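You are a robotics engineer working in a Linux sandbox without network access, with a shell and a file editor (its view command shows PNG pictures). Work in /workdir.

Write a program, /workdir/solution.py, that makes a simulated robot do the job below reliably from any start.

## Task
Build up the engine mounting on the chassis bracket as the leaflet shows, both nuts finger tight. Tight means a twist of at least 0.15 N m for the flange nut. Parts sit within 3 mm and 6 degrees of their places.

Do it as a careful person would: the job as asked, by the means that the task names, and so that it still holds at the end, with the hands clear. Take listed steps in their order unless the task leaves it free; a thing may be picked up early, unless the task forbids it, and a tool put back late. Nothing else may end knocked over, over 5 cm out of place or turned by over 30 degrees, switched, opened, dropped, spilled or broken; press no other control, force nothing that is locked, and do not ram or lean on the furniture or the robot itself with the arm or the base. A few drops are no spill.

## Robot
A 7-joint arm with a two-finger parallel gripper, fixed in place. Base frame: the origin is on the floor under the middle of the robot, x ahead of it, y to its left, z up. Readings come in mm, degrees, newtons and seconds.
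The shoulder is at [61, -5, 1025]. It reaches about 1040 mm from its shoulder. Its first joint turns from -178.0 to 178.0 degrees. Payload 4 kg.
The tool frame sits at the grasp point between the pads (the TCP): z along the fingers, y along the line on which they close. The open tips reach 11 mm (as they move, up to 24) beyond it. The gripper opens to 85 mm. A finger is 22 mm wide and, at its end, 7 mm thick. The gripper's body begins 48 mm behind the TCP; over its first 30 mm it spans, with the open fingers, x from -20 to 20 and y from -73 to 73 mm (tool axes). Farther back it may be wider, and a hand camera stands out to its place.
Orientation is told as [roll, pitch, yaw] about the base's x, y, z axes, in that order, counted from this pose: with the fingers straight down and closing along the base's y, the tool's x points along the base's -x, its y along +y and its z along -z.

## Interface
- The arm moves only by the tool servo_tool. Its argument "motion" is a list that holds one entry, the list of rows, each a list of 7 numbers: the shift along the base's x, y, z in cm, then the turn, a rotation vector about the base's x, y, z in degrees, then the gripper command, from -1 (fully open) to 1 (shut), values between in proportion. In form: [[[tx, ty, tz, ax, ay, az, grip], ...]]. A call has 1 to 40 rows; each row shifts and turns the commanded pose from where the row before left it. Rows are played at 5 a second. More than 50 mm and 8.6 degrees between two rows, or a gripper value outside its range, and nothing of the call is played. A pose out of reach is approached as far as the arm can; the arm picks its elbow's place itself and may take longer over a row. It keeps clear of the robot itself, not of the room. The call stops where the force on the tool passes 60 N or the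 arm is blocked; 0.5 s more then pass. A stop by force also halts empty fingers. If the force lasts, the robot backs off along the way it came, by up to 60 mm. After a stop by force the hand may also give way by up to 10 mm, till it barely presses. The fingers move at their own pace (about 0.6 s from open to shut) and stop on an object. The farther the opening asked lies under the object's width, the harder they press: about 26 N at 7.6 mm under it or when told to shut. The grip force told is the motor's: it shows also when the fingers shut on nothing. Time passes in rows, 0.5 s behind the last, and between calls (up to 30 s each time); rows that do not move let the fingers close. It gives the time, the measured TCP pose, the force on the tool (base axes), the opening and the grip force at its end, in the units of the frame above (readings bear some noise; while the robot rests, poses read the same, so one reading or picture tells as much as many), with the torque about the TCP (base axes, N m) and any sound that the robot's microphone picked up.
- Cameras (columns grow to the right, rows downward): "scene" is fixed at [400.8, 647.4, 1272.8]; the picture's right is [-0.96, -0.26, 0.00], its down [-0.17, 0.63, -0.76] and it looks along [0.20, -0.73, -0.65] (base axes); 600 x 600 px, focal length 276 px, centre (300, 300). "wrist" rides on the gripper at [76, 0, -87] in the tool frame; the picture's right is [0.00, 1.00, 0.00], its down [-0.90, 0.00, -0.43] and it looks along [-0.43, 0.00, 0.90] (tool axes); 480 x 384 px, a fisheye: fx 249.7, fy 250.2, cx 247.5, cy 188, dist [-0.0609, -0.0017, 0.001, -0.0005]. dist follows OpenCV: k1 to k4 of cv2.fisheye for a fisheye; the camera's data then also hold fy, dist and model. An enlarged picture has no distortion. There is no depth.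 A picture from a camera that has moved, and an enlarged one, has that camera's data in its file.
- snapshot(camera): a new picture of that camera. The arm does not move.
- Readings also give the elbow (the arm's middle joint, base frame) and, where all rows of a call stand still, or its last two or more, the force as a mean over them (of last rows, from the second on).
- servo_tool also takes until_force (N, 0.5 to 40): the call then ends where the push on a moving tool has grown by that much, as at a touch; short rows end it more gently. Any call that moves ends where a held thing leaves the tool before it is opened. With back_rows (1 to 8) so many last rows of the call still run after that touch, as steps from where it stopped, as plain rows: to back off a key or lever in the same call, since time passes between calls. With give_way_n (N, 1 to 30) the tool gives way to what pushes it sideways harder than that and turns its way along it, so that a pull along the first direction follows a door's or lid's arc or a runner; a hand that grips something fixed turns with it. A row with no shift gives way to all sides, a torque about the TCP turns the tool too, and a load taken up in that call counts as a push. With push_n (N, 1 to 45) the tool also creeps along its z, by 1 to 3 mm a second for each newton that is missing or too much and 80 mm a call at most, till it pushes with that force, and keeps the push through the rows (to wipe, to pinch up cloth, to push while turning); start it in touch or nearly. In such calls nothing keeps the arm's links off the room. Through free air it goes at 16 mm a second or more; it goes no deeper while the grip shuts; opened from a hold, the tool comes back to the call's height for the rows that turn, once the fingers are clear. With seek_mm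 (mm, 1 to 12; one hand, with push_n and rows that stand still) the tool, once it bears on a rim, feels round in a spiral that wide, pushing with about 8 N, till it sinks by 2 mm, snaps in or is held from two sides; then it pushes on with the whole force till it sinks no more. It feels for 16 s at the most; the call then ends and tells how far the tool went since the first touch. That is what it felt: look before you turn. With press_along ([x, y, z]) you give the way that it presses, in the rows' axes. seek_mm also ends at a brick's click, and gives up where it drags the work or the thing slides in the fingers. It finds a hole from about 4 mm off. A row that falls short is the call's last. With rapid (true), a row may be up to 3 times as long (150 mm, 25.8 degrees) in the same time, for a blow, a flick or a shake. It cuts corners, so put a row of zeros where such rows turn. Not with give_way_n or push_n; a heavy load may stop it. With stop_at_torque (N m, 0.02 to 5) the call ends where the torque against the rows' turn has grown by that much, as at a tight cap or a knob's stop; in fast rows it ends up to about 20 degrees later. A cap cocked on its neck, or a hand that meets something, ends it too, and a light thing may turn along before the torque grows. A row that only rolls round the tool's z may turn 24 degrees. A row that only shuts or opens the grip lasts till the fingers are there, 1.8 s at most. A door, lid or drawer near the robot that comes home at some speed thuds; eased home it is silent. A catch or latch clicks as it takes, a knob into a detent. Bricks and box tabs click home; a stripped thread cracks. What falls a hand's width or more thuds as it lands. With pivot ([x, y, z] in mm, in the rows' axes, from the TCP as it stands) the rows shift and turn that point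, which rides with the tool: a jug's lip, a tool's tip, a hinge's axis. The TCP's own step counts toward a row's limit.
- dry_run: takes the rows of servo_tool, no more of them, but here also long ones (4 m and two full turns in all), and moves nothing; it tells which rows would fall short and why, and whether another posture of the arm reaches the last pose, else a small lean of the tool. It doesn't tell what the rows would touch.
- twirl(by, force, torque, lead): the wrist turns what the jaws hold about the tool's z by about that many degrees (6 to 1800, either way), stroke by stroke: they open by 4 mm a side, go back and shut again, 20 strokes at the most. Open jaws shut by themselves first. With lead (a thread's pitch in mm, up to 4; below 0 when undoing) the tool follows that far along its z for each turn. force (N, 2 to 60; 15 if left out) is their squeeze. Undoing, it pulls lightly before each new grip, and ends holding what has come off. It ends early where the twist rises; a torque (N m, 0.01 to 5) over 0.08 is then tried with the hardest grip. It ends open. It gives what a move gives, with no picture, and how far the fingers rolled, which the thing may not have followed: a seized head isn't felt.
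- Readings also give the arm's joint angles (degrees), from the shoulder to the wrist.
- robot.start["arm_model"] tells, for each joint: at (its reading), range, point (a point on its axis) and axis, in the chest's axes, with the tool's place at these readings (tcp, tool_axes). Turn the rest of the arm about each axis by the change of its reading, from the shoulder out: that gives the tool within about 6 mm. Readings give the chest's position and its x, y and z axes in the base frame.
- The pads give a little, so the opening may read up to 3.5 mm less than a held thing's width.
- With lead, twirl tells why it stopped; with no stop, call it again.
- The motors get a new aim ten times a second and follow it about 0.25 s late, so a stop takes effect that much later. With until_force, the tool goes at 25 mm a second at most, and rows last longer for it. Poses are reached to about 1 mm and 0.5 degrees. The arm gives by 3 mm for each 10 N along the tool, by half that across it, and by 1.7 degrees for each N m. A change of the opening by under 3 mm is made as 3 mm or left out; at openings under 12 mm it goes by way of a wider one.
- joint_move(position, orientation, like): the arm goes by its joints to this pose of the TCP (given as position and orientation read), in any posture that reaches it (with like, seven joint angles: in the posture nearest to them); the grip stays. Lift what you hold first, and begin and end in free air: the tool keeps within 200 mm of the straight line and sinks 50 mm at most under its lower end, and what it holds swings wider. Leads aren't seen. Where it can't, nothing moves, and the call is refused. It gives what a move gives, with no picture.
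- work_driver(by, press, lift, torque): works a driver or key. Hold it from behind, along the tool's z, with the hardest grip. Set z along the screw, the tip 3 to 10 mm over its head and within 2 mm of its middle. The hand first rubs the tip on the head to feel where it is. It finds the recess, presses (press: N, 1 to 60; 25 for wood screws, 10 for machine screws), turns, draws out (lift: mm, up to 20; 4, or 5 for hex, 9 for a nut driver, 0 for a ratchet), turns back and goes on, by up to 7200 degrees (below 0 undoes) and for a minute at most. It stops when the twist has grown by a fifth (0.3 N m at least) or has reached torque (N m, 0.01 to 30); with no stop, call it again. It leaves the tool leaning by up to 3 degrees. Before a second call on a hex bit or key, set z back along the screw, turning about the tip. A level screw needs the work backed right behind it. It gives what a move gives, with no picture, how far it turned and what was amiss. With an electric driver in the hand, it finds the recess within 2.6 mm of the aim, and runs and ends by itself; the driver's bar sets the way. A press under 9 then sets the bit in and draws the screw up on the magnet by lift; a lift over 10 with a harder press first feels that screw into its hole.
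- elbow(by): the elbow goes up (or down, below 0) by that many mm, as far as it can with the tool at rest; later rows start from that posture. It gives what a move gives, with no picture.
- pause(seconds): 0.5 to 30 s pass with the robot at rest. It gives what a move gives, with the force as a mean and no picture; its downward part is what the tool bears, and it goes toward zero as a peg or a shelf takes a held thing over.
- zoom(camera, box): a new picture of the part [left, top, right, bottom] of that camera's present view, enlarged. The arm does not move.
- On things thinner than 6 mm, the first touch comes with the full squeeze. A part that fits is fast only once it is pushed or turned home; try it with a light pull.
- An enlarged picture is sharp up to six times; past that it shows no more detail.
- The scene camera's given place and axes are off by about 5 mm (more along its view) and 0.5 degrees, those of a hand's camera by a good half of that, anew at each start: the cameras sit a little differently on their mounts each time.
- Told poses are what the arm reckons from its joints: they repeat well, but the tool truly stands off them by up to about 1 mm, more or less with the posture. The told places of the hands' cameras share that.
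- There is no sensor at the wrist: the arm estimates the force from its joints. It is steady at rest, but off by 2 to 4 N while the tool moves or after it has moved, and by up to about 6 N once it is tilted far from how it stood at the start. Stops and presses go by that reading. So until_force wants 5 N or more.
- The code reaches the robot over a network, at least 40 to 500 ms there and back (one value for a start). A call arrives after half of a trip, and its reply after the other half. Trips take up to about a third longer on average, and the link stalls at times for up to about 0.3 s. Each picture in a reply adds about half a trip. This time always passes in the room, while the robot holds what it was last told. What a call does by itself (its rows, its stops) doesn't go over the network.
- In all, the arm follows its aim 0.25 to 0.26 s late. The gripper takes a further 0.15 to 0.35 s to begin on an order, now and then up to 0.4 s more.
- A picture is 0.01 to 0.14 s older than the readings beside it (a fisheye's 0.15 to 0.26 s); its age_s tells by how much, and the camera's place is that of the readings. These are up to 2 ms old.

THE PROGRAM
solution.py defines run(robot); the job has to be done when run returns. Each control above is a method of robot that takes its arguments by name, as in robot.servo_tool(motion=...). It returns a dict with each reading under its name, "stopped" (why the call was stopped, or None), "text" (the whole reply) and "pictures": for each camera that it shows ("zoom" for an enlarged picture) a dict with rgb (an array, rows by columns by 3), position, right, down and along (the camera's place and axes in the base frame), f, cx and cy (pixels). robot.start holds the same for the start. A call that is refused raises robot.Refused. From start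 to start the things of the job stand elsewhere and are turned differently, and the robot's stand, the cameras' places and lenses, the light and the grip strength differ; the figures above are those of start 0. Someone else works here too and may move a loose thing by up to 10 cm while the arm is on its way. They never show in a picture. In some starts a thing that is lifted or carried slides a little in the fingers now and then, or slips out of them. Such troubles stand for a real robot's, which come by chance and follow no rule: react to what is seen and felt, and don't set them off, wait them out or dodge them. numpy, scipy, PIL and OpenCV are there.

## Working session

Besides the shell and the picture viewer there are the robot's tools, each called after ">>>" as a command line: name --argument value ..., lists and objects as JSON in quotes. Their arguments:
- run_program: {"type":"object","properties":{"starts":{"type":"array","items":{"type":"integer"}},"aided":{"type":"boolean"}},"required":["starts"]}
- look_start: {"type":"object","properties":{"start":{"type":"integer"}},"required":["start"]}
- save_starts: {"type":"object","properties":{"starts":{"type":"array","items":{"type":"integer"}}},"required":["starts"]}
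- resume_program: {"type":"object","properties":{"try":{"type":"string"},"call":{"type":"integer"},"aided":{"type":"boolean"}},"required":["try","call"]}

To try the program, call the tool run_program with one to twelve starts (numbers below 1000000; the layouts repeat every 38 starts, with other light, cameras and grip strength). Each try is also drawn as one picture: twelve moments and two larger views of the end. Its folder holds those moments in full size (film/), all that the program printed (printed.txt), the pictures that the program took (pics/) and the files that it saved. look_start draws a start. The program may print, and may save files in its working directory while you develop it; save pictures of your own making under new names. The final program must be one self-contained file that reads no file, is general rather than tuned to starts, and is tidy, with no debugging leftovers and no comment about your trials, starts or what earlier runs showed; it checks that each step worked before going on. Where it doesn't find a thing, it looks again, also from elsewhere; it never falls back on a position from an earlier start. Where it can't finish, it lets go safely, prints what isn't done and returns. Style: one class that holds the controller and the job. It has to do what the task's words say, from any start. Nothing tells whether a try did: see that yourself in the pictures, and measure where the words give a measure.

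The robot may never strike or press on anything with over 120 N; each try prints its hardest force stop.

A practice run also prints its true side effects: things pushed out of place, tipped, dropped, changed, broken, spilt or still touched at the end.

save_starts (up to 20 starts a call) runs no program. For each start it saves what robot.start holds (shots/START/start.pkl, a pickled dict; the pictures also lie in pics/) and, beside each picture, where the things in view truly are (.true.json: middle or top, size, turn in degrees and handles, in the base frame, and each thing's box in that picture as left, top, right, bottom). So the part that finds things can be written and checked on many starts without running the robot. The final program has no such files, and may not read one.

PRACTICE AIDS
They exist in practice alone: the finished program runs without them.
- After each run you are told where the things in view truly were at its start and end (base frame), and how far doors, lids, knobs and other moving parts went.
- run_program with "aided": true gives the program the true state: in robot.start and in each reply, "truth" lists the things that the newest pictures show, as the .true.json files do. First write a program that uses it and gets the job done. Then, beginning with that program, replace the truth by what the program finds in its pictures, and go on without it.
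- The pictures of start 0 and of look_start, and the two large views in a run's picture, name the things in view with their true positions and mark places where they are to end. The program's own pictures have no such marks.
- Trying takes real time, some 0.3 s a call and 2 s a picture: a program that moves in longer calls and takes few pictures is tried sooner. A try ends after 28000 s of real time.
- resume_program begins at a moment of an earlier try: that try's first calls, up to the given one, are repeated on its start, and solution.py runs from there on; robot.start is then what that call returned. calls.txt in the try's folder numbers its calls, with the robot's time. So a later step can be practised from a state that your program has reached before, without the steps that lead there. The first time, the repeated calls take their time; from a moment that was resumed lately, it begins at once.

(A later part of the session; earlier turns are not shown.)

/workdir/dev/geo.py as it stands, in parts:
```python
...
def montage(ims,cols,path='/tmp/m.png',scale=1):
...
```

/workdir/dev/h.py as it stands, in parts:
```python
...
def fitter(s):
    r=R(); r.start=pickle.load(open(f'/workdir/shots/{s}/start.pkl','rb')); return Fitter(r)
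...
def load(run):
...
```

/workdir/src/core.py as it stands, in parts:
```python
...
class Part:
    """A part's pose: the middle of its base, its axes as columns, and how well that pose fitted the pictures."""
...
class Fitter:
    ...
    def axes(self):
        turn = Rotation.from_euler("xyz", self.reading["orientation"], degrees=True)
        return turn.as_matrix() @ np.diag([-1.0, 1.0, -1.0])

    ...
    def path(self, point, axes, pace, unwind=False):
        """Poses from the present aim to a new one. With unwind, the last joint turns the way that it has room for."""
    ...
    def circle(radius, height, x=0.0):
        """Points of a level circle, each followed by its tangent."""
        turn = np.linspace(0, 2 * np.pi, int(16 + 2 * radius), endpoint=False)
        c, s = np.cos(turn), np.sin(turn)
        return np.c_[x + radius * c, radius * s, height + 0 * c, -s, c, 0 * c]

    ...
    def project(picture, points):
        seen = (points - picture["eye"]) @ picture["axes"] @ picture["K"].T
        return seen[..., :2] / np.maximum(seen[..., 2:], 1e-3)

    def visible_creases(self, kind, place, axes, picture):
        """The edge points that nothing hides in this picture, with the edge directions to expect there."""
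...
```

```bash
cd /workdir && d=$(ls -d runs/04[4-9]* | tail -1); echo $d; grep -v '^\[extra\]' $d/printed.txt | grep -v "detect\|  fit\|STATE\|route\|placing" | cut -c1-200
```

```text
runs/044_start115
[584] plan foot [536.98 106.7  720.62] tilt 0.0 reach 484 twist 34 (0, 12, 16)
[602]   jaws 0 12.0 35.1 [2.7, -2.0, -0.2]
[609] FAIL test drop 1 9 22
[611]   jaws 30 29.6 0.0 [0.6, -1.4, -1.7]
[613] sits foot 0 49 False
[621] changes0 [503. 299. 758.] [519.  68. 721.]
[640] exam0 foot [503.01 298.76 758.12] -> [516.39 309.81 777.01] tilt 22.92 score 0.86 cpu 13.53
[659] plan foot [507.21 305.55 753.07] tilt 22.92 reach 536 twist -13 (-23, 12, 16)
[682]   jaws 0 12.0 35.2 [0.6, -1.6, -0.2]
[704] gap 0.3 [0.7, -1.4, -4.2] stopped in row 19: the force on the tool changed by as much as was asked; the commanded pose now lies on the row's line, as far along as the tool got
[706]   jaws 25.0 24.8 0.1 [1.4, -0.9, -0.5]
[710] sits foot 0 49 True
[730] plan foot [480.28 276.31 769.62] tilt 0.0 reach 498 twist -78 (0, 12, 16)
[743]   jaws 0 12.0 35.0 [-0.5, -1.2, 1.3]
[747] set_down [517.86 488.36 773.1 ] lean -0.1 tilt 0.0
[758]   jaws 25.0 24.8 0.0 [1.5, -0.8, -0.5]
[805] plan foot [518.11 487.53 720.62] tilt 0.0 reach 664 twist -105 (15, 12, 16)
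[825]   jaws 0 12.0 34.6 [0.3, -0.6, -1.6]
[833] FAIL test drop -9 18 16
[835]   jaws 30 29.6 0.1 [1.6, -0.8, -1.9]
[838] sits foot 0 49 False
[845] changes1 [493. 312. 745.] [498. 494. 721.]
[864] exam1 foot [493.1  311.51 744.51] -> [493.04 311.68 758.36] tilt 19.88 score 0.41 cpu 12.81
[890] exam2 foot [498.31 494.48 720.62] -> [522.54 524.95 737.26] tilt 109.24 score 0.27 cpu 15.25
[918] exam3 foot [518.11 487.53 746.62] -> [538.05 512.97 737.46] tilt 106.94 score 0.29 cpu 17.82
[942] changes2 [481. 308. 778.] [526. 510. 721.]
[960] exam4 foot [481.42 308.2  777.52] -> [505.19 316.99 780.42] tilt 33.83 score 0.87 cpu 14.44
[980] plan foot [493.71 308.17 758.82] tilt 33.83 reach 527 twist -34 (-15, 12, 16)
[1004]   jaws 0 12.0 34.2 [-0.9, -1.7, -1.0]
[1023] gap 0.47 [1.7, -0.3, -6.2] stopped in row 19: the force on the tool changed by as much as was asked; the commanded pose now lies on the row's line, as far along as the tool got
[1025]   jaws 25.0 24.8 0.1 [1.0, -0.1, -1.3]
[1029] sits foot 0 49 True
[1049] plan foot [479.82 276.5  769.62] tilt 0.0 reach 497 twist 102 (0, 12, 16)
[1067]   jaws 0 12.0 34.5 [0.9, -0.2, -1.1]
[1071] set_down [312.84 321.64 773.4 ] lean 0.0 tilt 0.0
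[1081]   jaws 25.0 24.8 0.1 [-1.0, -1.3, -1.3]
[1124] plan foot [313.17 321.42 720.62] tilt 0.0 reach 404 twist 0 (0, 12, 16)
[1146]   jaws 0 12.0 34.8 [0.3, -1.3, -0.5]
[1153] FAIL test drop -5 6 13
[1154]   jaws 30 30.0 0.3 [0.0, -1.3, -1.8]
[1157] sits foot 0 49 False
[1164] changes3 [521. 389. 745.] [311. 323. 721.]
[1184] exam5 foot [520.72 388.84 744.51] -> [550.11 376.54 741.69] tilt 104.1 score 0.76 cpu 16.55
[1206] plan foot [560.7  399.43 748.02] tilt 104.1 reach 635 twist 27 (40, np.float64(38.0), 16)
[1228]   jaws 0 38.0 34.7 [1.0, 1.0, -1.4]
[1231] set_down [320.64 326.44 770.16] lean -42.0 tilt 22.71
[1246]   jaws 51.0 51.6 0.0 [-0.2, -1.4, -0.2]
[1261] exam6 foot [312.75 321.43 754.69] -> [317.07 324.73 749.26] tilt 6.92 score 0.87 cpu 15.83
[1282] plan foot [319.52 326.67 723.45] tilt 6.92 reach 412 twist 76 (0, 12, 16)
[1302]   jaws 0 12.0 34.3 [0.7, -1.8, 0.3]
[1325] gap 0.12 [1.6, -0.1, -6.1] stopped in row 19: the force on the tool changed by as much as was asked; the commanded pose now lies on the row's line, as far along as the tool got
[1327]   jaws 25.0 24.8 0.1 [1.0, -0.4, -0.8]
[1331] sits foot 0 49 True
[1351] plan foot [480.41 276.63 769.62] tilt 0.0 reach 498 twist -78 (0, 12, 16)
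[1364]   jaws 0 12.0 34.9 [-0.2, -0.1, -0.4]
[1368] set_down [313.27 321.36 773.2 ] lean -0.1 tilt 0.0
[1377]   jaws 25.0 24.8 0.0 [0.6, -0.5, -1.2]
[1421] plan foot [313.52 322.33 720.62] tilt 0.0 reach 405 twist 0 (0, 12, 16)
[1443]   jaws 0 12.0 35.1 [0.7, -2.2, -1.7]
[1449] FAIL test drop 2 15 14
[1451]   jaws 30 29.6 0.0 [0.4, -0.6, -2.9]
[1454] sits foot 0 49 False
[1461] changes4 [424. 276. 737.]
[1480] exam7 foot [424.39 276.25 736.66] -> [448.46 268.97 729.69] tilt 113.98 score 0.41 cpu 13.99
[1507] exam8 foot [313.52 322.33 746.62] -> [320.92 291.   739.85] tilt 2.25 score 0.2 cpu 14.21
[1527] changes5 [483. 307. 772.]
[1544] exam9 foot [482.98 306.7  772.25] -> [503.97 312.03 781.59] tilt 25.83 score 0.56 cpu 9.26
[1559] plan foot [493.17 308.63 758.18] tilt 25.83 reach 527 twist 139 (23, 12, 9)
[1593] exam10 foot [503.97 312.03 781.59] -> [504.06 311.91 781.65] tilt 25.43 score 0.61 cpu 10.53
[1608] plan foot [493.34 308.81 758.17] tilt 25.43 reach 527 twist 139 (23, 12, 9)
[1642] exam11 foot [504.06 311.91 781.65] -> [505.43 317.   780.29] tilt 34.21 score 0.89 cpu 11.01
[1658] plan foot [493.93 307.97 758.79] tilt 34.21 reach 527 twist -34 (-15, 12, 9)
[1686] exam12 foot [505.43 317.   780.29] -> [498.98 312.45 783.13] tilt 17.8 score 0.41 cpu 12.08
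[1704] changes6 [491. 307. 752.] [312. 324. 721.]
[1722] exam13 foot [491.48 306.84 751.64] -> [494.17 309.8  767.59] tilt 9.62 score 0.37 cpu 14.26
[1749] exam14 foot [311.94 323.58 720.62] -> [309.85 334.4  733.32] tilt 117.17 score 0.17 cpu 15.47
[1771] changes7 [483. 309. 771.] [816. 107. 721.] [629. 396. 783.]
[1789] exam15 foot [483.48 308.92 771.43] -> [500.88 315.8  775.76] tilt 30.45 score 0.52 cpu 14.08
[1815] exam16 foot [628.69 395.9  783.48] -> [670.87 456.28 736.  ] tilt 116.6 score 0.24 cpu 17.06
[1846] exam17 foot [816.43 107.03 720.62] -> [793.06 101.36 741.8 ] tilt 113.51 score 0.16 cpu 17.59
[1873] changes8 [476. 280. 783.] [319. 318. 729.] [654.  42. 729.] [-109.  572.  729.]
[1892] exam18 foot [476.39 279.98 783.09] -> [480.78 277.02 787.36] tilt 2.51 score 0.34 cpu 16.53
[1922] exam19 foot [319.41 318.37 728.79] -> [347.42 331.53 736.78] tilt 119.74 score 0.19 cpu 17.87
[1953] exam20 foot [653.58  41.77 728.79] -> [677.61  48.94 718.09] tilt 118.18 score 0.25 cpu 17.6
[1989] exam21 foot [-108.98  572.08  728.79] -> [-61.95 532.27 750.01] tilt 3.48 score 0.3 cpu 16.18
[2016] changes9 [437. 388. 737.] [654. -12. 800.] [484. -26. 729.]
[2035] exam22 foot [436.91 387.7  736.74] -> [456.15 356.02 734.64] tilt 109.31 score 0.24 cpu 14.76
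[2064] exam23 foot [483.98 -26.43 728.86] -> [472.23 -70.38 750.26] tilt 3.52 score 0.17 cpu 14.79
[2092] exam24 foot [654.19 -11.99 799.99] -> [652.53 -30.24 767.71] tilt 2.27 score 0.28 cpu 16.56
[2114] changes10 [535. 310. 737.] [826. -49. 721.]
[2134] exam25 foot [535.2  309.96 736.52] -> [501.97 324.19 770.36] tilt 31.07 score 0.4 cpu 17.51
[2166] exam26 foot [826.31 -49.22 720.62] -> [763.65 -85.66 750.54] tilt 109.54 score 0.1 cpu 16.8
[2248] FAIL doubts 1
[2248] FAIL no foot was found
[2248] FAIL 6
                                                                                                                                                                                                        
['FAIL test drop 1 9', 'sits foot 0', 'ok', 'FAIL test drop -9 18', 'sits foot 0', 'ok', 'FAIL test drop -5 6', 'sits foot 0', 'ok', 'FAIL test drop 2 15', 'sits foot 0', 'FAIL doubts 1', 'FAIL no foo
Traceback (most recent call last):
  File "solution.py", line 1639, in run
    f.save()
    ~~~~~~^^
  File "solution.py", line 1545, in save
    pickle.dump(self.states, open("states.pkl", "wb"))
    ~~~~~~~~~~~^^^^^^^^^^^^^^^^^^^^^^^^^^^^^^^^^^^^^^^
_pickle.PicklingError: Can't pickle <class '<run_path>.Part'>: import of module '<run_path>' failed
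```

```bash
cd /workdir && grep -v '^\[extra\]' runs/044_start115/printed.txt | awk '/exam9 /{f=1} /exam12 /{f=0} f' | cut -c1-220; cat > dev/h2.py <<'E'
from h import *
def items(run):
    L={k:[] for k in('scans','fits','exams','diffs')}
    with open(f'/workdir/runs/{run}/items.pkl','rb') as fh:
        while fh.peek(1):
            k,v=pickle.load(fh)
            if k in('exam','fit'): L[k+'s'].append(v)
    return L
def overlay(f,r,p,label,size=300):
    im=cv2.resize(p['rgb'],(size,size),interpolation=cv2.INTER_AREA); k=size/np.array(p['rgb'].shape[1::-1])
    pts,_=f.visible_creases(r.kind,r.place,r.axes,p)
    for q in (f.project(p,r.place+pts@r.axes.T)+.5)*k-.5: cv2.circle(im,tuple(np.round(q*8).astype(int)),4,(255,0,255),-1,cv2.LINE_AA,3)
    cv2.putText(im,label,(2,14),0,0.5,(0,255,0),1); return im
E
python - <<'E'
import sys; sys.path.insert(0,'/workdir/dev')
from h2 import *
L=items('044_start115'); f=fitter(0); ims=[]
for i in (0,4,7,11):
    name,spot,pics,b,_,nb=L['exams'][i]
    ims+=[overlay(f,Part(**b),p,f"{i} {b['score']:.2f}") for p in pics]
montage(ims,4)
E
```

```text
[1544] exam9 foot [482.98 306.7  772.25] -> [503.97 312.03 781.59] tilt 25.83 score 0.56 cpu 9.26
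[1559] detect cup_down(253,-2)0.95 cup_down(-241,-18)0.93 nut(20,133)0.79 nut(261,151)0.65
[1559] plan foot [493.17 308.63 758.18] tilt 25.83 reach 527 twist 139 (23, 12, 9)
[1571]   fit53 foot 0.62 shift [-0.67 -1.12 -0.06] turn [-0.17  0.08  0.39] w 21.6
[1571]   fit54 foot 0.37 shift [8.31 2.99 3.01] turn [ 0.41 -0.2  -0.94] w 21.6
[1593] exam10 foot [503.97 312.03 781.59] -> [504.06 311.91 781.65] tilt 25.43 score 0.61 cpu 10.53
[1608] detect cup_down(253,-2)0.94 cup_down(-241,-18)0.94 nut(19,133)0.74 nut(261,151)0.64
[1608] plan foot [493.34 308.81 758.17] tilt 25.43 reach 527 twist 139 (23, 12, 9)
[1620]   fit55 foot 0.62 shift [-1.27 -0.06 -0.55] turn [ 0.32 -0.14 -0.72] w 20.8
[1620]   fit56 foot 0.3 shift [5.44 3.17 1.79] turn [ 0.01 -0.   -0.02] w 20.8
[1642] exam11 foot [504.06 311.91 781.65] -> [505.43 317.   780.29] tilt 34.21 score 0.89 cpu 11.01
[1658] detect cup_down(253,-2)0.95 cup_down(-241,-18)0.93 rubber_down(-244,-106)0.81 nut(20,133)0.78 nut(261,151)0.66
[1658] plan foot [493.93 307.97 758.79] tilt 34.21 reach 527 twist -34 (-15, 12, 9)
[1667]   fit57 foot 0.91 shift [ 0.77 -0.07 -0.26] turn [-0.03  0.04 -0.1 ] w 21.2
[1667]   fit58 foot 0.32 shift [-4.39 -0.64  1.04] turn [-0.09  0.13 -0.31] w 21.2
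```

View /tmp/m.png

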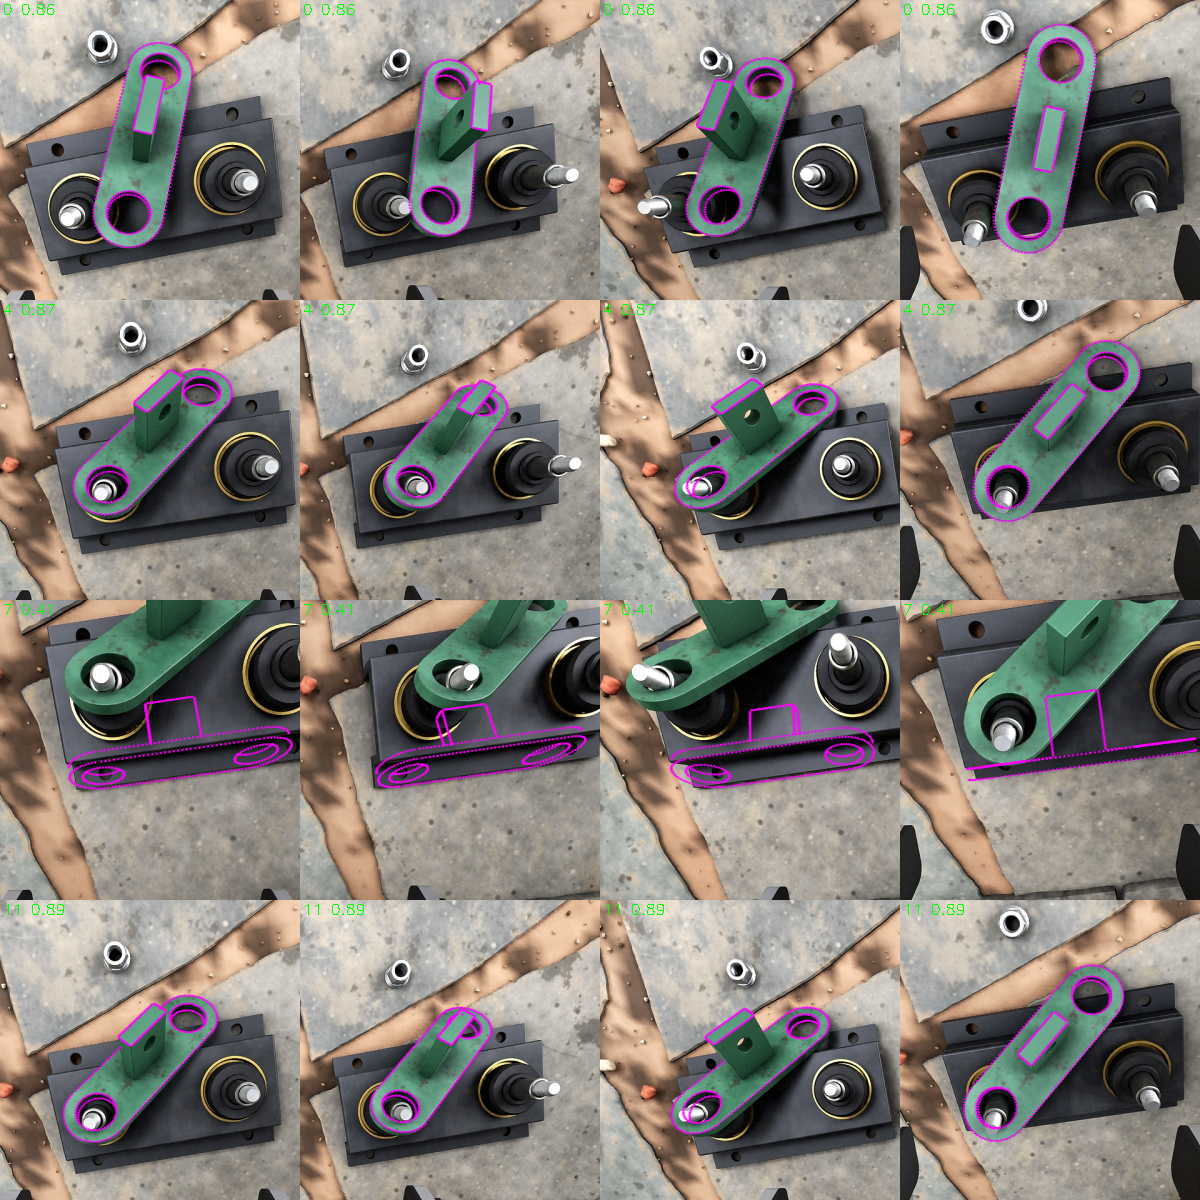

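```bash
cd /workdir; wc -l src/core.py; ls dev; ls; cat dev/mk.sh
```

```text
1355 src/core.py
V0.pkl
allexams.py
an.py
ba.py
ba0.npy
ba2.py
ba3.py
base.py
cal.pkl
cal.py
cmpexams.py
core_020.py
core_024.py
core_029.py
core_032.py
core_036.py
core_042.py
core_v1.py
cover.py
cover2.py
cross.py
dark.py
dark2.py
det.py
det2.py
det3.py
det4.py
diffs.py
ed.py
exams.pkl
exams.py
fits.py
foot3.py
foot4.py
geo.py
h.py
h2.py
leaf.py
mem.py
mk.sh
off.py
p.sh
prof.py
refine.py
refit.py
rel.py
rel2.py
res.py
sanity.py
scans.py
show.py
sol_019.py
squ.py
starts.py
weak.py
weak2.py
when.py
dev
exp
pics
runs
shots
solution.py
src
start0
#!/bin/bash
cat /workdir/src/core.py /workdir/src/dbg.py $@ > /workdir/solution.py
python -c "import ast;ast.parse(open('/workdir/solution.py').read())"
```

```bash
cd /workdir; sed -n 1,470p src/core.py
```

```text
"""Builds the engine mounting on the chassis bracket in the leaflet's order and runs both nuts down finger tight.

Lengths are in mm and angles in degrees. Things are found by fitting edge models of them to enlarged pictures of the
wrist camera. A height map, made from pairs of those pictures, keeps the hand clear of whatever else is on the bench.
"""
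from contextlib import suppress
from dataclasses import dataclass
from functools import lru_cache
from itertools import combinations, product

import cv2
import numpy as np
from scipy.optimize import least_squares
from scipy.spatial.transform import Rotation

UP = np.array([0.0, 0.0, 1.0])
EYE = np.eye(3)

# Three windows (left, right, top, bottom, as tangents) that cover the wrist camera's view above the fingers.
TILES = [(-0.53, 0.53, -0.92, 0.14), (-1.51, -0.45, -0.92, 0.14), (0.45, 1.51, -0.92, 0.14)]

# Half sections (radius, height) of the round parts. "Up" and "down" tell where a cup's rim or a rubber's collar points.
CUP = [(7.3, 0), (26, 0), (28, 8), (26, 8), (24.7, 3), (7.3, 3), (6.5, 2.2), (6.5, 0.8)]
RUBBER = [(10.5, 0), (22, 0), (24, 3.3), (24, 15), (22, 18), (14.6, 18), (14.6, 20.3), (13.5, 21.7), (10.5, 21.7),
          (9.5, 20.6), (9.5, 1.2)]
PROFILES = {
    "cup up": CUP,
    "cup down": [(r, 8 - z) for r, z in CUP[::-1]],
    "rubber up": RUBBER,
    "rubber down": [(r, 21.7 - z) for r, z in RUBBER[::-1]],
    "sleeve": [(7.1, 0), (8.3, 0), (9, 0.7), (9, 43.3), (8.3, 44), (7.1, 44), (6.4, 43.3), (6.4, 0.7)],
    "nut": [(6.3, 0), (12.5, 0), (12.5, 1.3), (11, 3), (9.6, 3), (9.6, 13), (9.05, 14), (6.3, 14), (5.4, 12.8),
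            (5.4, 1.2)],
    "stud": [(0, 0), (6, 0), (6, 58.1), (4.4, 60.3), (0, 60.3)],
}

# The engine arm's foot: radii of its holes and ends, thickness of its plate, and a top corner of its lug.
FOOT_HOLE, FOOT_END, FOOT_PLATE, LUG = 15.6, 25.0, 8.0, np.array([19.0, 6.0, 52.0])
TOPPLED = 113.4  # its tilt when it rests on the plate's edge and the lug

# The studs' spacing and thread, and heights over the bench. A loose nut rests on a stud at STUD_END.
SPAN, PITCH = 116.0, 1.75
FLANGE, DECK, SLEEVE_TOP, STUD_END, STUD_TOP = 6.0, 28.0, 75.0, 86.8, 88.3


@dataclass
class Kind:
    """How one kind of part is recognised, gripped and seated."""
    radius: float
    height: float
    width: float         # between the pads
    tips: float          # height of the fingertips over the part's base
    seat: float          # height of its base over the bench when built in
    rings: tuple         # circles (radius, height) that show from above
    least: float         # least rank of a fit that counts as a sure find
    favour: float = 1.0  # factor on the score that sets it ahead of kinds that look like it


# In the leaflet's order.
KINDS = {
    "cup up": Kind(28, 8, 56, 2.2, 28, ((27, 8), (7, 3)), 0.75, 1.08),
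    "sleeve": Kind(9, 44, 18, 24, 31, ((9, 44), (6.5, 44)), 0.5),
    "rubber up": Kind(24, 22, 48, 8, 31, ((14, 21), (10, 21)), 0.72, 1.27),
    "foot": Kind(25, 52, 12, 28, 49, ((15.6, 8),), 0.72, 1.3),
    "rubber down": Kind(24, 22, 48, 9, 53, ((23, 21), (10, 21)), 0.65),
    "cup down": Kind(28, 8, 55, 1.8, 70, ((26, 8), (7, 8)), 0.75),
    "nut": Kind(12.5, 14, 21, 7, 78, ((6, 14), (9.3, 14)), 0.5),
}


@dataclass(eq=False)
class Part:
    """A part's pose: the middle of its base, its axes as columns, and how well that pose fitted the pictures."""
    kind: str
    place: np.ndarray
    axes: np.ndarray
    score: float = 0.0

    @property
    def centre(self):
        return self.place + KINDS[self.kind].height / 2 * self.axes[:, 2]

    @property
    def tilt(self):
        return float(np.degrees(np.arccos(np.clip(self.axes[2, 2], -1, 1))))

    @property
    def rank(self):
        return self.score * KINDS[self.kind].favour

    def covers(self, point):
        """Whether the point lies within the upright part, as seen from above."""
        along = np.clip((point - self.place) @ self.axes[:, 0], -SPAN / 2, SPAN / 2) * (self.kind == "foot")
        return apart(self.place + along * self.axes[:, 0], point) < KINDS[self.kind].radius

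    def upended(self):
        return Part(self.kind, 2 * self.centre - self.place, self.axes @ np.diag([1.0, -1.0, -1.0]), self.score)


class Stuck(Exception):
    """The job cannot go on."""


class Dropped(Exception):
    """The held part has left the fingers."""


def spin(axis, degrees):
    """The rotation matrix for a turn about an axis."""
    return Rotation.from_rotvec(np.asarray(axis, float) * degrees, degrees=True).as_matrix()


def wrap(degrees):
    return (degrees + 180.0) % 360.0 - 180.0


def flat(degrees):
    """The level unit vector with this bearing."""
    return np.array([np.cos(np.radians(degrees)), np.sin(np.radians(degrees)), 0.0])


def bearing(v):
    return float(np.degrees(np.arctan2(v[1], v[0])))


def apart(a, b):
    """The distance of two points as seen from above."""
    return float(np.hypot(a[0] - b[0], a[1] - b[1]))


def fingertip(width):
    """How far the fingertips reach beyond the TCP at this opening."""
    return np.sqrt(57.15 ** 2 - (width / 2 - 5.34) ** 2) - 32.42


class Fitter:
    """Controls the arm and does the job."""

    def __init__(self, robot):
        self.robot = robot
        self.reading = robot.start
        self.aim, self.aim_axes, self.opening = self.position, self.axes, 85.0

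        model = robot.start["arm_model"]
        shoulder, elbow, wrist = (np.array(model["point"][i], float) for i in (1, 3, 5))
        self.shoulder = shoulder + robot.start["chest position"]
        self.arm_length = np.linalg.norm(elbow - shoulder) + np.linalg.norm(wrist - elbow) - 25.0
        self.hand_length = np.linalg.norm(model["tcp"] - wrist)

        self.lens = robot.start["pictures"]["wrist"]
        self.mount = self.axes.T @ (self.lens["position"] - self.position)
        self.mount_axes = np.array([self.lens[k] for k in ("right", "down", "along")]) @ self.axes
        self.mount_error = np.zeros(6)

        self.level = 0.0                                # height of the bench
        self.middle = self.position                     # of the bracket
        self.inward = self.sideways = None              # across and along the bracket
        self.relief = np.zeros((901, 901), np.float32)  # heights over the bench, in cells of 2 mm round the bracket
        self.parts, self.studs, self.built = [], [], []
        self.candidates = []                            # all fits of the present search
        self.views = []                                 # pictures of the bench to compare with when a part is lost
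        self.hints = []                                 # where a lost part was last
        self.spots = []                                 # places on the bench that parts have left free
        self.misses, self.tried = [], []                # places where a pick failed, and grasps used so far
        self.held = None                                # the part in the fingers, in the tool frame
        self.gauge = 0.0                                # its width between the pads
        self.origin = None                              # the pose in which it can be set down

    # ---- arm

    @property
    def position(self):
        return np.array(self.reading["position"], float)

    @property
    def axes(self):
        turn = Rotation.from_euler("xyz", self.reading["orientation"], degrees=True)
        return turn.as_matrix() @ np.diag([-1.0, 1.0, -1.0])

    @property
    def width(self):
        return self.reading["gripper_width"]

    @property
    def flipped(self):
        return abs(self.reading["joint angles"][4]) > 90

    @staticmethod
    def hand_axes(heading, lean=0.0):
        """Tool axes with the camera facing the heading and the fingers leaning that way."""
        return spin(UP, heading) @ spin([0, 1, 0], -lean) @ np.diag([1.0, -1.0, -1.0])

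    @staticmethod
    def heading(axes):
        return bearing(axes[:, 1]) + 90.0

    def azimuth(self, point):
        return bearing(point[:2] - self.shoulder[:2])

    def reachable(self, point, axes):
        span = np.linalg.norm(point - self.hand_length * axes[..., 2] - self.shoulder, axis=-1)
        return (span > 290.0) & (span < self.arm_length)

    def ceiling(self, point, axes):
        """The greatest height that the hand reaches over this point."""
        wrist = point - self.hand_length * axes[..., 2] - self.shoulder
        spare = self.arm_length ** 2 - (wrist[..., :2] ** 2).sum(-1)
        return point[..., 2] - wrist[..., 2] + np.sqrt(np.maximum(spare, 0))

    def path(self, point, axes, pace, unwind=False):
        """Poses from the present aim to a new one. With unwind, the last joint turns the way that it has room for."""
        swing = 0.0
        if unwind:
            joint, flip = self.reading["joint angles"][6], 180 * self.flipped
            twist = joint + wrap(self.heading(self.aim_axes) - self.azimuth(self.aim) + flip - joint)
            swing = (wrap(self.heading(axes) - self.azimuth(point) + flip) - twist
                     + wrap(self.azimuth(point) - self.azimuth(self.aim)))
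        rest = Rotation.from_matrix(axes @ spin(UP, swing) @ self.aim_axes.T).as_rotvec(degrees=True)
        steps = max(np.linalg.norm(point - self.aim) / pace, (abs(swing) + np.linalg.norm(rest)) / 7.5)
        shares = np.linspace(0, 1, int(np.ceil(steps + 1e-6)) + 1)[1:]
        return [(self.aim + s * (point - self.aim), spin(rest, s) @ self.aim_axes @ spin(UP, -s * swing))
                for s in shares]

    def play(self, poses, rest, **options):
        """Moves through the poses and rests for some rows. Tells whether the hand arrived."""
        poses, arrived = poses + poses[-1:] * rest, True
        while poses and arrived:
            rows = []
            for there, turned in poses[:40]:
                turn = Rotation.from_matrix(turned @ self.aim_axes.T).as_rotvec(degrees=True)
                rows.append([float(v) for v in (*(there - self.aim) / 10, *turn, 1 - self.opening / 42.5)])
                self.aim, self.aim_axes = there, turned
            poses, self.reading = poses[40:], self.robot.servo_tool(motion=[rows], **options)
            if self.reading["stopped"] or np.linalg.norm(self.position - self.aim) > 8:
                self.aim, self.aim_axes, arrived = self.position, self.axes, False
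        if self.held and not self.holding:
            raise Dropped
        return arrived

    def move(self, point, axes=None, pace=30.0, rest=3, **options):
        return self.play(self.path(point, self.aim_axes if axes is None else axes, pace), rest, **options)

    def settle(self, point, axes=None):
        """Moves to a pose and takes out what the reading still shows as missing."""
        self.move(point, axes, pace=12)
        for _ in range(3):
            miss = point - self.position
            if not 0.35 < np.linalg.norm(miss[:2]) < 3:
                break
            self.move(self.aim + 0.8 * miss)

    def raise_elbow(self, slack=90.0):
        """Brings the elbow back over the line to the wrist if it has swung aside by more than the slack."""
        across = flat(self.azimuth(self.position - self.hand_length * self.axes[:, 2]) + 90)
        if abs((self.reading["elbow"] - self.shoulder) @ across) > slack:
            self.reading = self.robot.elbow(by=250)

    def face_front(self):
        """Swings the whole arm towards the front, where the stand's mast leaves the elbow room to rise."""
        turn = np.clip(self.azimuth(self.aim), -50, 50) - self.azimuth(self.aim)
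        swings = [spin(UP, angle) for angle in np.linspace(0, turn, int(abs(turn) / 3) + 2)[1:]]
        self.play([(self.shoulder + swing @ (self.aim - self.shoulder), swing @ self.aim_axes) for swing in swings], 1)

    def unflip_wrist(self):
        """Brings the wrist back to its usual side after a strong lean has turned it over."""
        if not self.flipped:
            return
        heading = self.azimuth(self.middle)
        point = np.r_[(self.shoulder + 490 * flat(heading))[:2], self.level + 270]
        self.travel(point, self.hand_axes(heading, 35) @ spin(UP, 90))
        with suppress(self.robot.Refused):
            self.reading = self.robot.joint_move(position=self.reading["position"],
                                                 orientation=self.reading["orientation"],
                                                 like=[heading, 15, 0, 115, 0, 15, -90])
        self.aim, self.aim_axes = self.position, self.axes
        self.move(point, self.hand_axes(heading) @ spin(UP, 90))

    def jaws(self, opening):
        self.opening = float(np.clip(opening, 0, 85))
        self.move(self.aim, rest=3)

    def route(self, point, axes, pace):
        """The cheapest way over the relief. A held part goes low and over bare bench where it can."""
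        poses = [(self.aim, self.aim_axes)] + self.path(np.r_[point[:2], self.aim[2]], axes, pace, unwind=True)
        line, turns = (np.array(entries) for entries in zip(*poses))
        body, bows = self.hand_points(self.width), np.zeros(1)
        if self.held:
            body, bows = np.r_[body, self.outline(self.held)], np.linspace(-0.4, 0.4, 9)
        aside = np.sin(np.linspace(0, np.pi, len(line)))[:, None] * np.cross(UP, line[-1] - line[0])
        routes = line + bows[:, None, None] * aside
        routes[..., 2] += self.headroom(routes[:, :, None] + body @ turns.transpose(0, 2, 1))
        costs = 1 + (routes[..., 2] - self.level) / 100 + 20 * ~self.reachable(routes, turns)
        if self.held:
            costs += 5 * (self.relief_at(routes + turns @ self.held.centre, KINDS[self.held.kind].radius + 8) > 5.5)
        strides = np.linalg.norm(np.diff(routes[..., :2], axis=1), axis=2)
        return routes[np.argmin((strides * costs[:, 1:]).sum(1))], turns

    def travel(self, point, axes):
        """Rises, crosses over whatever is in between and comes down to the pose. Tells whether it arrived."""
        pace = 14 if self.held else 40
        for attempt in range(3):
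            if attempt:
                self.raise_elbow(10)
            route, turns = self.route(point, axes, pace)
            route[[0, -1], 2] = np.maximum(route[[0, -1], 2], (self.aim[2], point[2]))
            if not self.held:
                route[:, 2] = np.maximum(route[:, 2], np.minimum(route[:, 2].max(), self.ceiling(route, turns)))
            steps = np.arange(len(route))
            route[:, 2] = (route[:, 2] - 25 * abs(steps - steps[:, None])).max(1)
            if route[0, 2] > self.aim[2] + 3:
                self.move(route[0], pace=pace, rest=1)
            if self.aim[2] < route[0, 2] - 10:
                continue
            across = list(zip(route, turns))[1:]
            if route[-1, 2] < point[2] + 1:
                if self.play(across, 3):
                    return True
            elif self.play(across, 1) and self.move(point, pace=min(pace, 25)):
                return True
        return False

    # ---- camera

    def zoom(self, window):
        """An enlarged wrist picture of a window, with its camera and the pose of the hand."""
        x0, x1, y0, y1 = window
        run = np.linspace(0, 1, 9)
        xs, ys = x0 + (x1 - x0) * run, y0 + (y1 - y0) * run
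        lens = self.lens
        matrix = np.array([[lens["f"], 0, lens["cx"]], [0, lens.get("fy", lens["f"]), lens["cy"]], [0, 0, 1]])

        def pixels(x, y):
            points = np.stack(np.broadcast_arrays(x, y), -1)[None].astype(float)
            return cv2.fisheye.distortPoints(points, matrix, np.array(lens["dist"], float))[0]

        height, width = lens["rgb"].shape[:2]
        box = [pixels(x0, ys)[:, 0].max(), pixels(xs, y0)[:, 1].max(),
               pixels(x1, ys)[:, 0].min(), pixels(xs, y1)[:, 1].min()]
        box = np.clip(np.round(box), 0, [width, height] * 2).astype(int).tolist()
        shot = self.robot.zoom(camera="wrist", box=box)["pictures"]["zoom"]
        told = Rotation.from_matrix(np.array([shot[k] for k in ("right", "down", "along")]).T).as_matrix()
        picture = dict(rgb=shot["rgb"], told=(np.array(shot["position"], float), told),
                       K=np.array([[shot["f"], 0, shot["cx"] - 0.5], [0, shot["f"], shot["cy"] - 0.5], [0, 0, 1]]),
                       hand=(self.position, self.axes, self.width))
        return self.place_camera(picture)

    def place_camera(self, picture):
        """Corrects the told camera pose by the error of the mount."""
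        place, axes = picture["told"]
        picture["eye"] = place + axes @ self.mount_error[:3]
        picture["axes"] = axes @ spin(self.mount_error[3:], 1.0)
        return picture

    def close_up(self, point, radius):
        x, y, depth = self.mount_axes @ ((point - self.position) @ self.axes - self.mount)
        half = max(radius / depth * np.hypot(1, np.hypot(x, y) / depth), 0.17)
        x, y = np.clip(x / depth, half - 1.3, 1.3 - half), np.clip(y / depth, half - 0.92, 0.95 - half)
        return self.zoom((x - half, x + half, y - half, y + half))

    def sweep(self, eye, heading, lean):
        """Puts the camera at a place and takes the whole view in tiles."""
        axes = self.hand_axes(heading, lean)
        self.travel(eye - axes @ self.mount, axes)
        return [self.zoom(window) for window in TILES]

    def stereo(self, spot, height, slant=0.0):
        """Two sweeps side by side that look down on a spot, at a slant if the arm cannot get over it."""
        for slant in np.arange(slant, 41, 4.0):
            heading = self.azimuth(spot)
            eye = spot + height * (UP - np.tan(np.radians(slant)) * flat(heading))
            axes = self.hand_axes(heading, slant + 8)
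            if self.reachable(eye - axes @ self.mount, axes) or apart(eye, self.shoulder) < 500:
                break
        return [self.sweep(eye + side * 22 * flat(heading + 90), heading, slant + 8) for side in (1, -1)]

    # ---- edges

    @staticmethod
    def grid(middle, half, scale, angle=0.0):
        """A level grid: its map from cells to the base frame, its cells per mm and its size."""
        half = np.broadcast_to(half, 2)
        steps = spin(UP, angle)[:2, :2]
        return np.c_[steps / scale, middle[:2] - steps @ half], scale, tuple(int(2 * h * scale) + 1 for h in half)

    @staticmethod
    def rectify(picture, image, level, grid):
        """The image as it lies on a level plane, and the cells that it covers."""
        plane = np.r_[grid[0], [[0, 0, level]]]
        plane[:, 2] -= picture["eye"]
        warp, size = picture["K"] @ picture["axes"].T @ plane, grid[2]
        inside = np.zeros(image.shape[:2], np.uint8)
        inside[3:-3, 3:-3] = 1
        seen = cv2.warpPerspective(inside, warp, size, flags=cv2.WARP_INVERSE_MAP | cv2.INTER_NEAREST)
        seen &= warp[2, 0] * np.arange(size[0]) + warp[2, 1] * np.arange(size[1])[:, None] + warp[2, 2] > 0
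        return cv2.warpPerspective(image, warp, size, flags=cv2.WARP_INVERSE_MAP | cv2.INTER_LINEAR,
                                   borderMode=cv2.BORDER_REPLICATE), seen

    @staticmethod
    def shades(picture, black=15.0, blur=0.0):
        """The picture's log brightness. Contrast fades out under the black level."""
        return cv2.GaussianBlur(np.log(picture["rgb"].astype(np.float32) + black), (0, 0), np.hypot(0.7, blur))

    def clean_shades(self, picture, detail):
        """Shades that reach into the shadows and are smoothed more there. The detail is in pixels per mm."""
        fine, coarse = (self.shades(picture, 4.0, share * detail) for share in (0.12, 0.5))
        return fine + np.clip(3.7 - coarse, 0, 1) * (coarse - fine)

    @staticmethod
    def edges(image, floor, power=1.0):
        """Edge directions as doubled-angle vectors, of about length one wherever the contrast exceeds the floor."""
        gx, gy = (cv2.Scharr(image, cv2.CV_32F, i, 1 - i, scale=1 / 32) for i in (1, 0))
        xx, yy, xy = (cv2.transform(term, np.full((1, 3), 1 / 3)) for term in (gx * gx, gy * gy, gx * gy))
        return np.dstack([xx - yy, 2 * xy]) / ((xx + yy + floor ** 2) ** power)[..., None]

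    def picture_edges(self, picture, spot, blur, power=1.0):
        """The picture's edges, blurred by so many mm at the distance of the spot."""
        detail = picture["K"][0, 0] / np.linalg.norm(spot - picture["eye"])
        field = self.edges(self.clean_shades(picture, detail), 0.028 / np.sqrt(detail), power)
        return cv2.GaussianBlur(field, (0, 0), blur * detail)

    def edge_field(self, pictures, level, grid):
        """The mean edges of several pictures on a level plane, where only edges of that height coincide."""
        total = np.zeros(grid[2][::-1] + (2,), np.float32)
        count = np.zeros(grid[2][::-1], np.float32)
        for picture in pictures:
            image, seen = self.rectify(picture, self.shades(picture, 4.0), level, grid)
            x, y, w, h = cv2.boundingRect(seen)
            if min(w, h) >= 3:
                part = np.s_[y:y + h, x:x + w]
                total[part] += self.edges(image[part], 0.04) * seen[part][..., None]
                count[part] += seen[part]
        return total / np.maximum(count, 2)[..., None]

    @staticmethod
    def correlate(field, weights, normals):
        weights = weights / weights.sum()
        return sum(cv2.filter2D(field[..., i], -1, (weights * part(2 * normals)).astype(np.float32),
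                                borderType=cv2.BORDER_CONSTANT) for i, part in enumerate((np.cos, np.sin)))

    def ring_score(self, field, radius):
        n = int(radius) + 2
        y, x = np.mgrid[-n:n + 1, -n:n + 1]
        return self.correlate(field, np.maximum(0, 1 - abs(np.hypot(x, y) - radius)), np.arctan2(y, x))

    def box_score(self, field, half, angle, scale, end_weight):
        n = int(np.hypot(*half) * scale) + 2
        y, x = np.mgrid[-n:n + 1, -n:n + 1]
        c, s, _ = flat(angle)
        along, across = abs(c * x + s * y) - half[0] * scale, abs(c * y - s * x) - half[1] * scale
        ends = along > across
        weights = np.maximum(0, 1 - abs(np.maximum(along, across))) * np.where(ends, end_weight, 1)
        return self.correlate(field, weights, np.radians(angle + np.where(ends, 0, 90)))

    @staticmethod
    def peaks(score, grid, least, gap, most):
        score, found = score.copy(), []
        while len(found) < most:
            _, best, _, cell = cv2.minMaxLoc(score)
            if best < least:
                break
            found.append((best, grid[0] @ np.r_[cell, 1]))
            cv2.circle(score, cell, int(gap * grid[1]), -1.0, -1)
        return found

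    # ---- calibration

    @staticmethod
    def matched_rays(pictures):
        """Camera places, camera axes and rays of the features that show in two pictures."""
        owners, rays, looks = [], [], []
```

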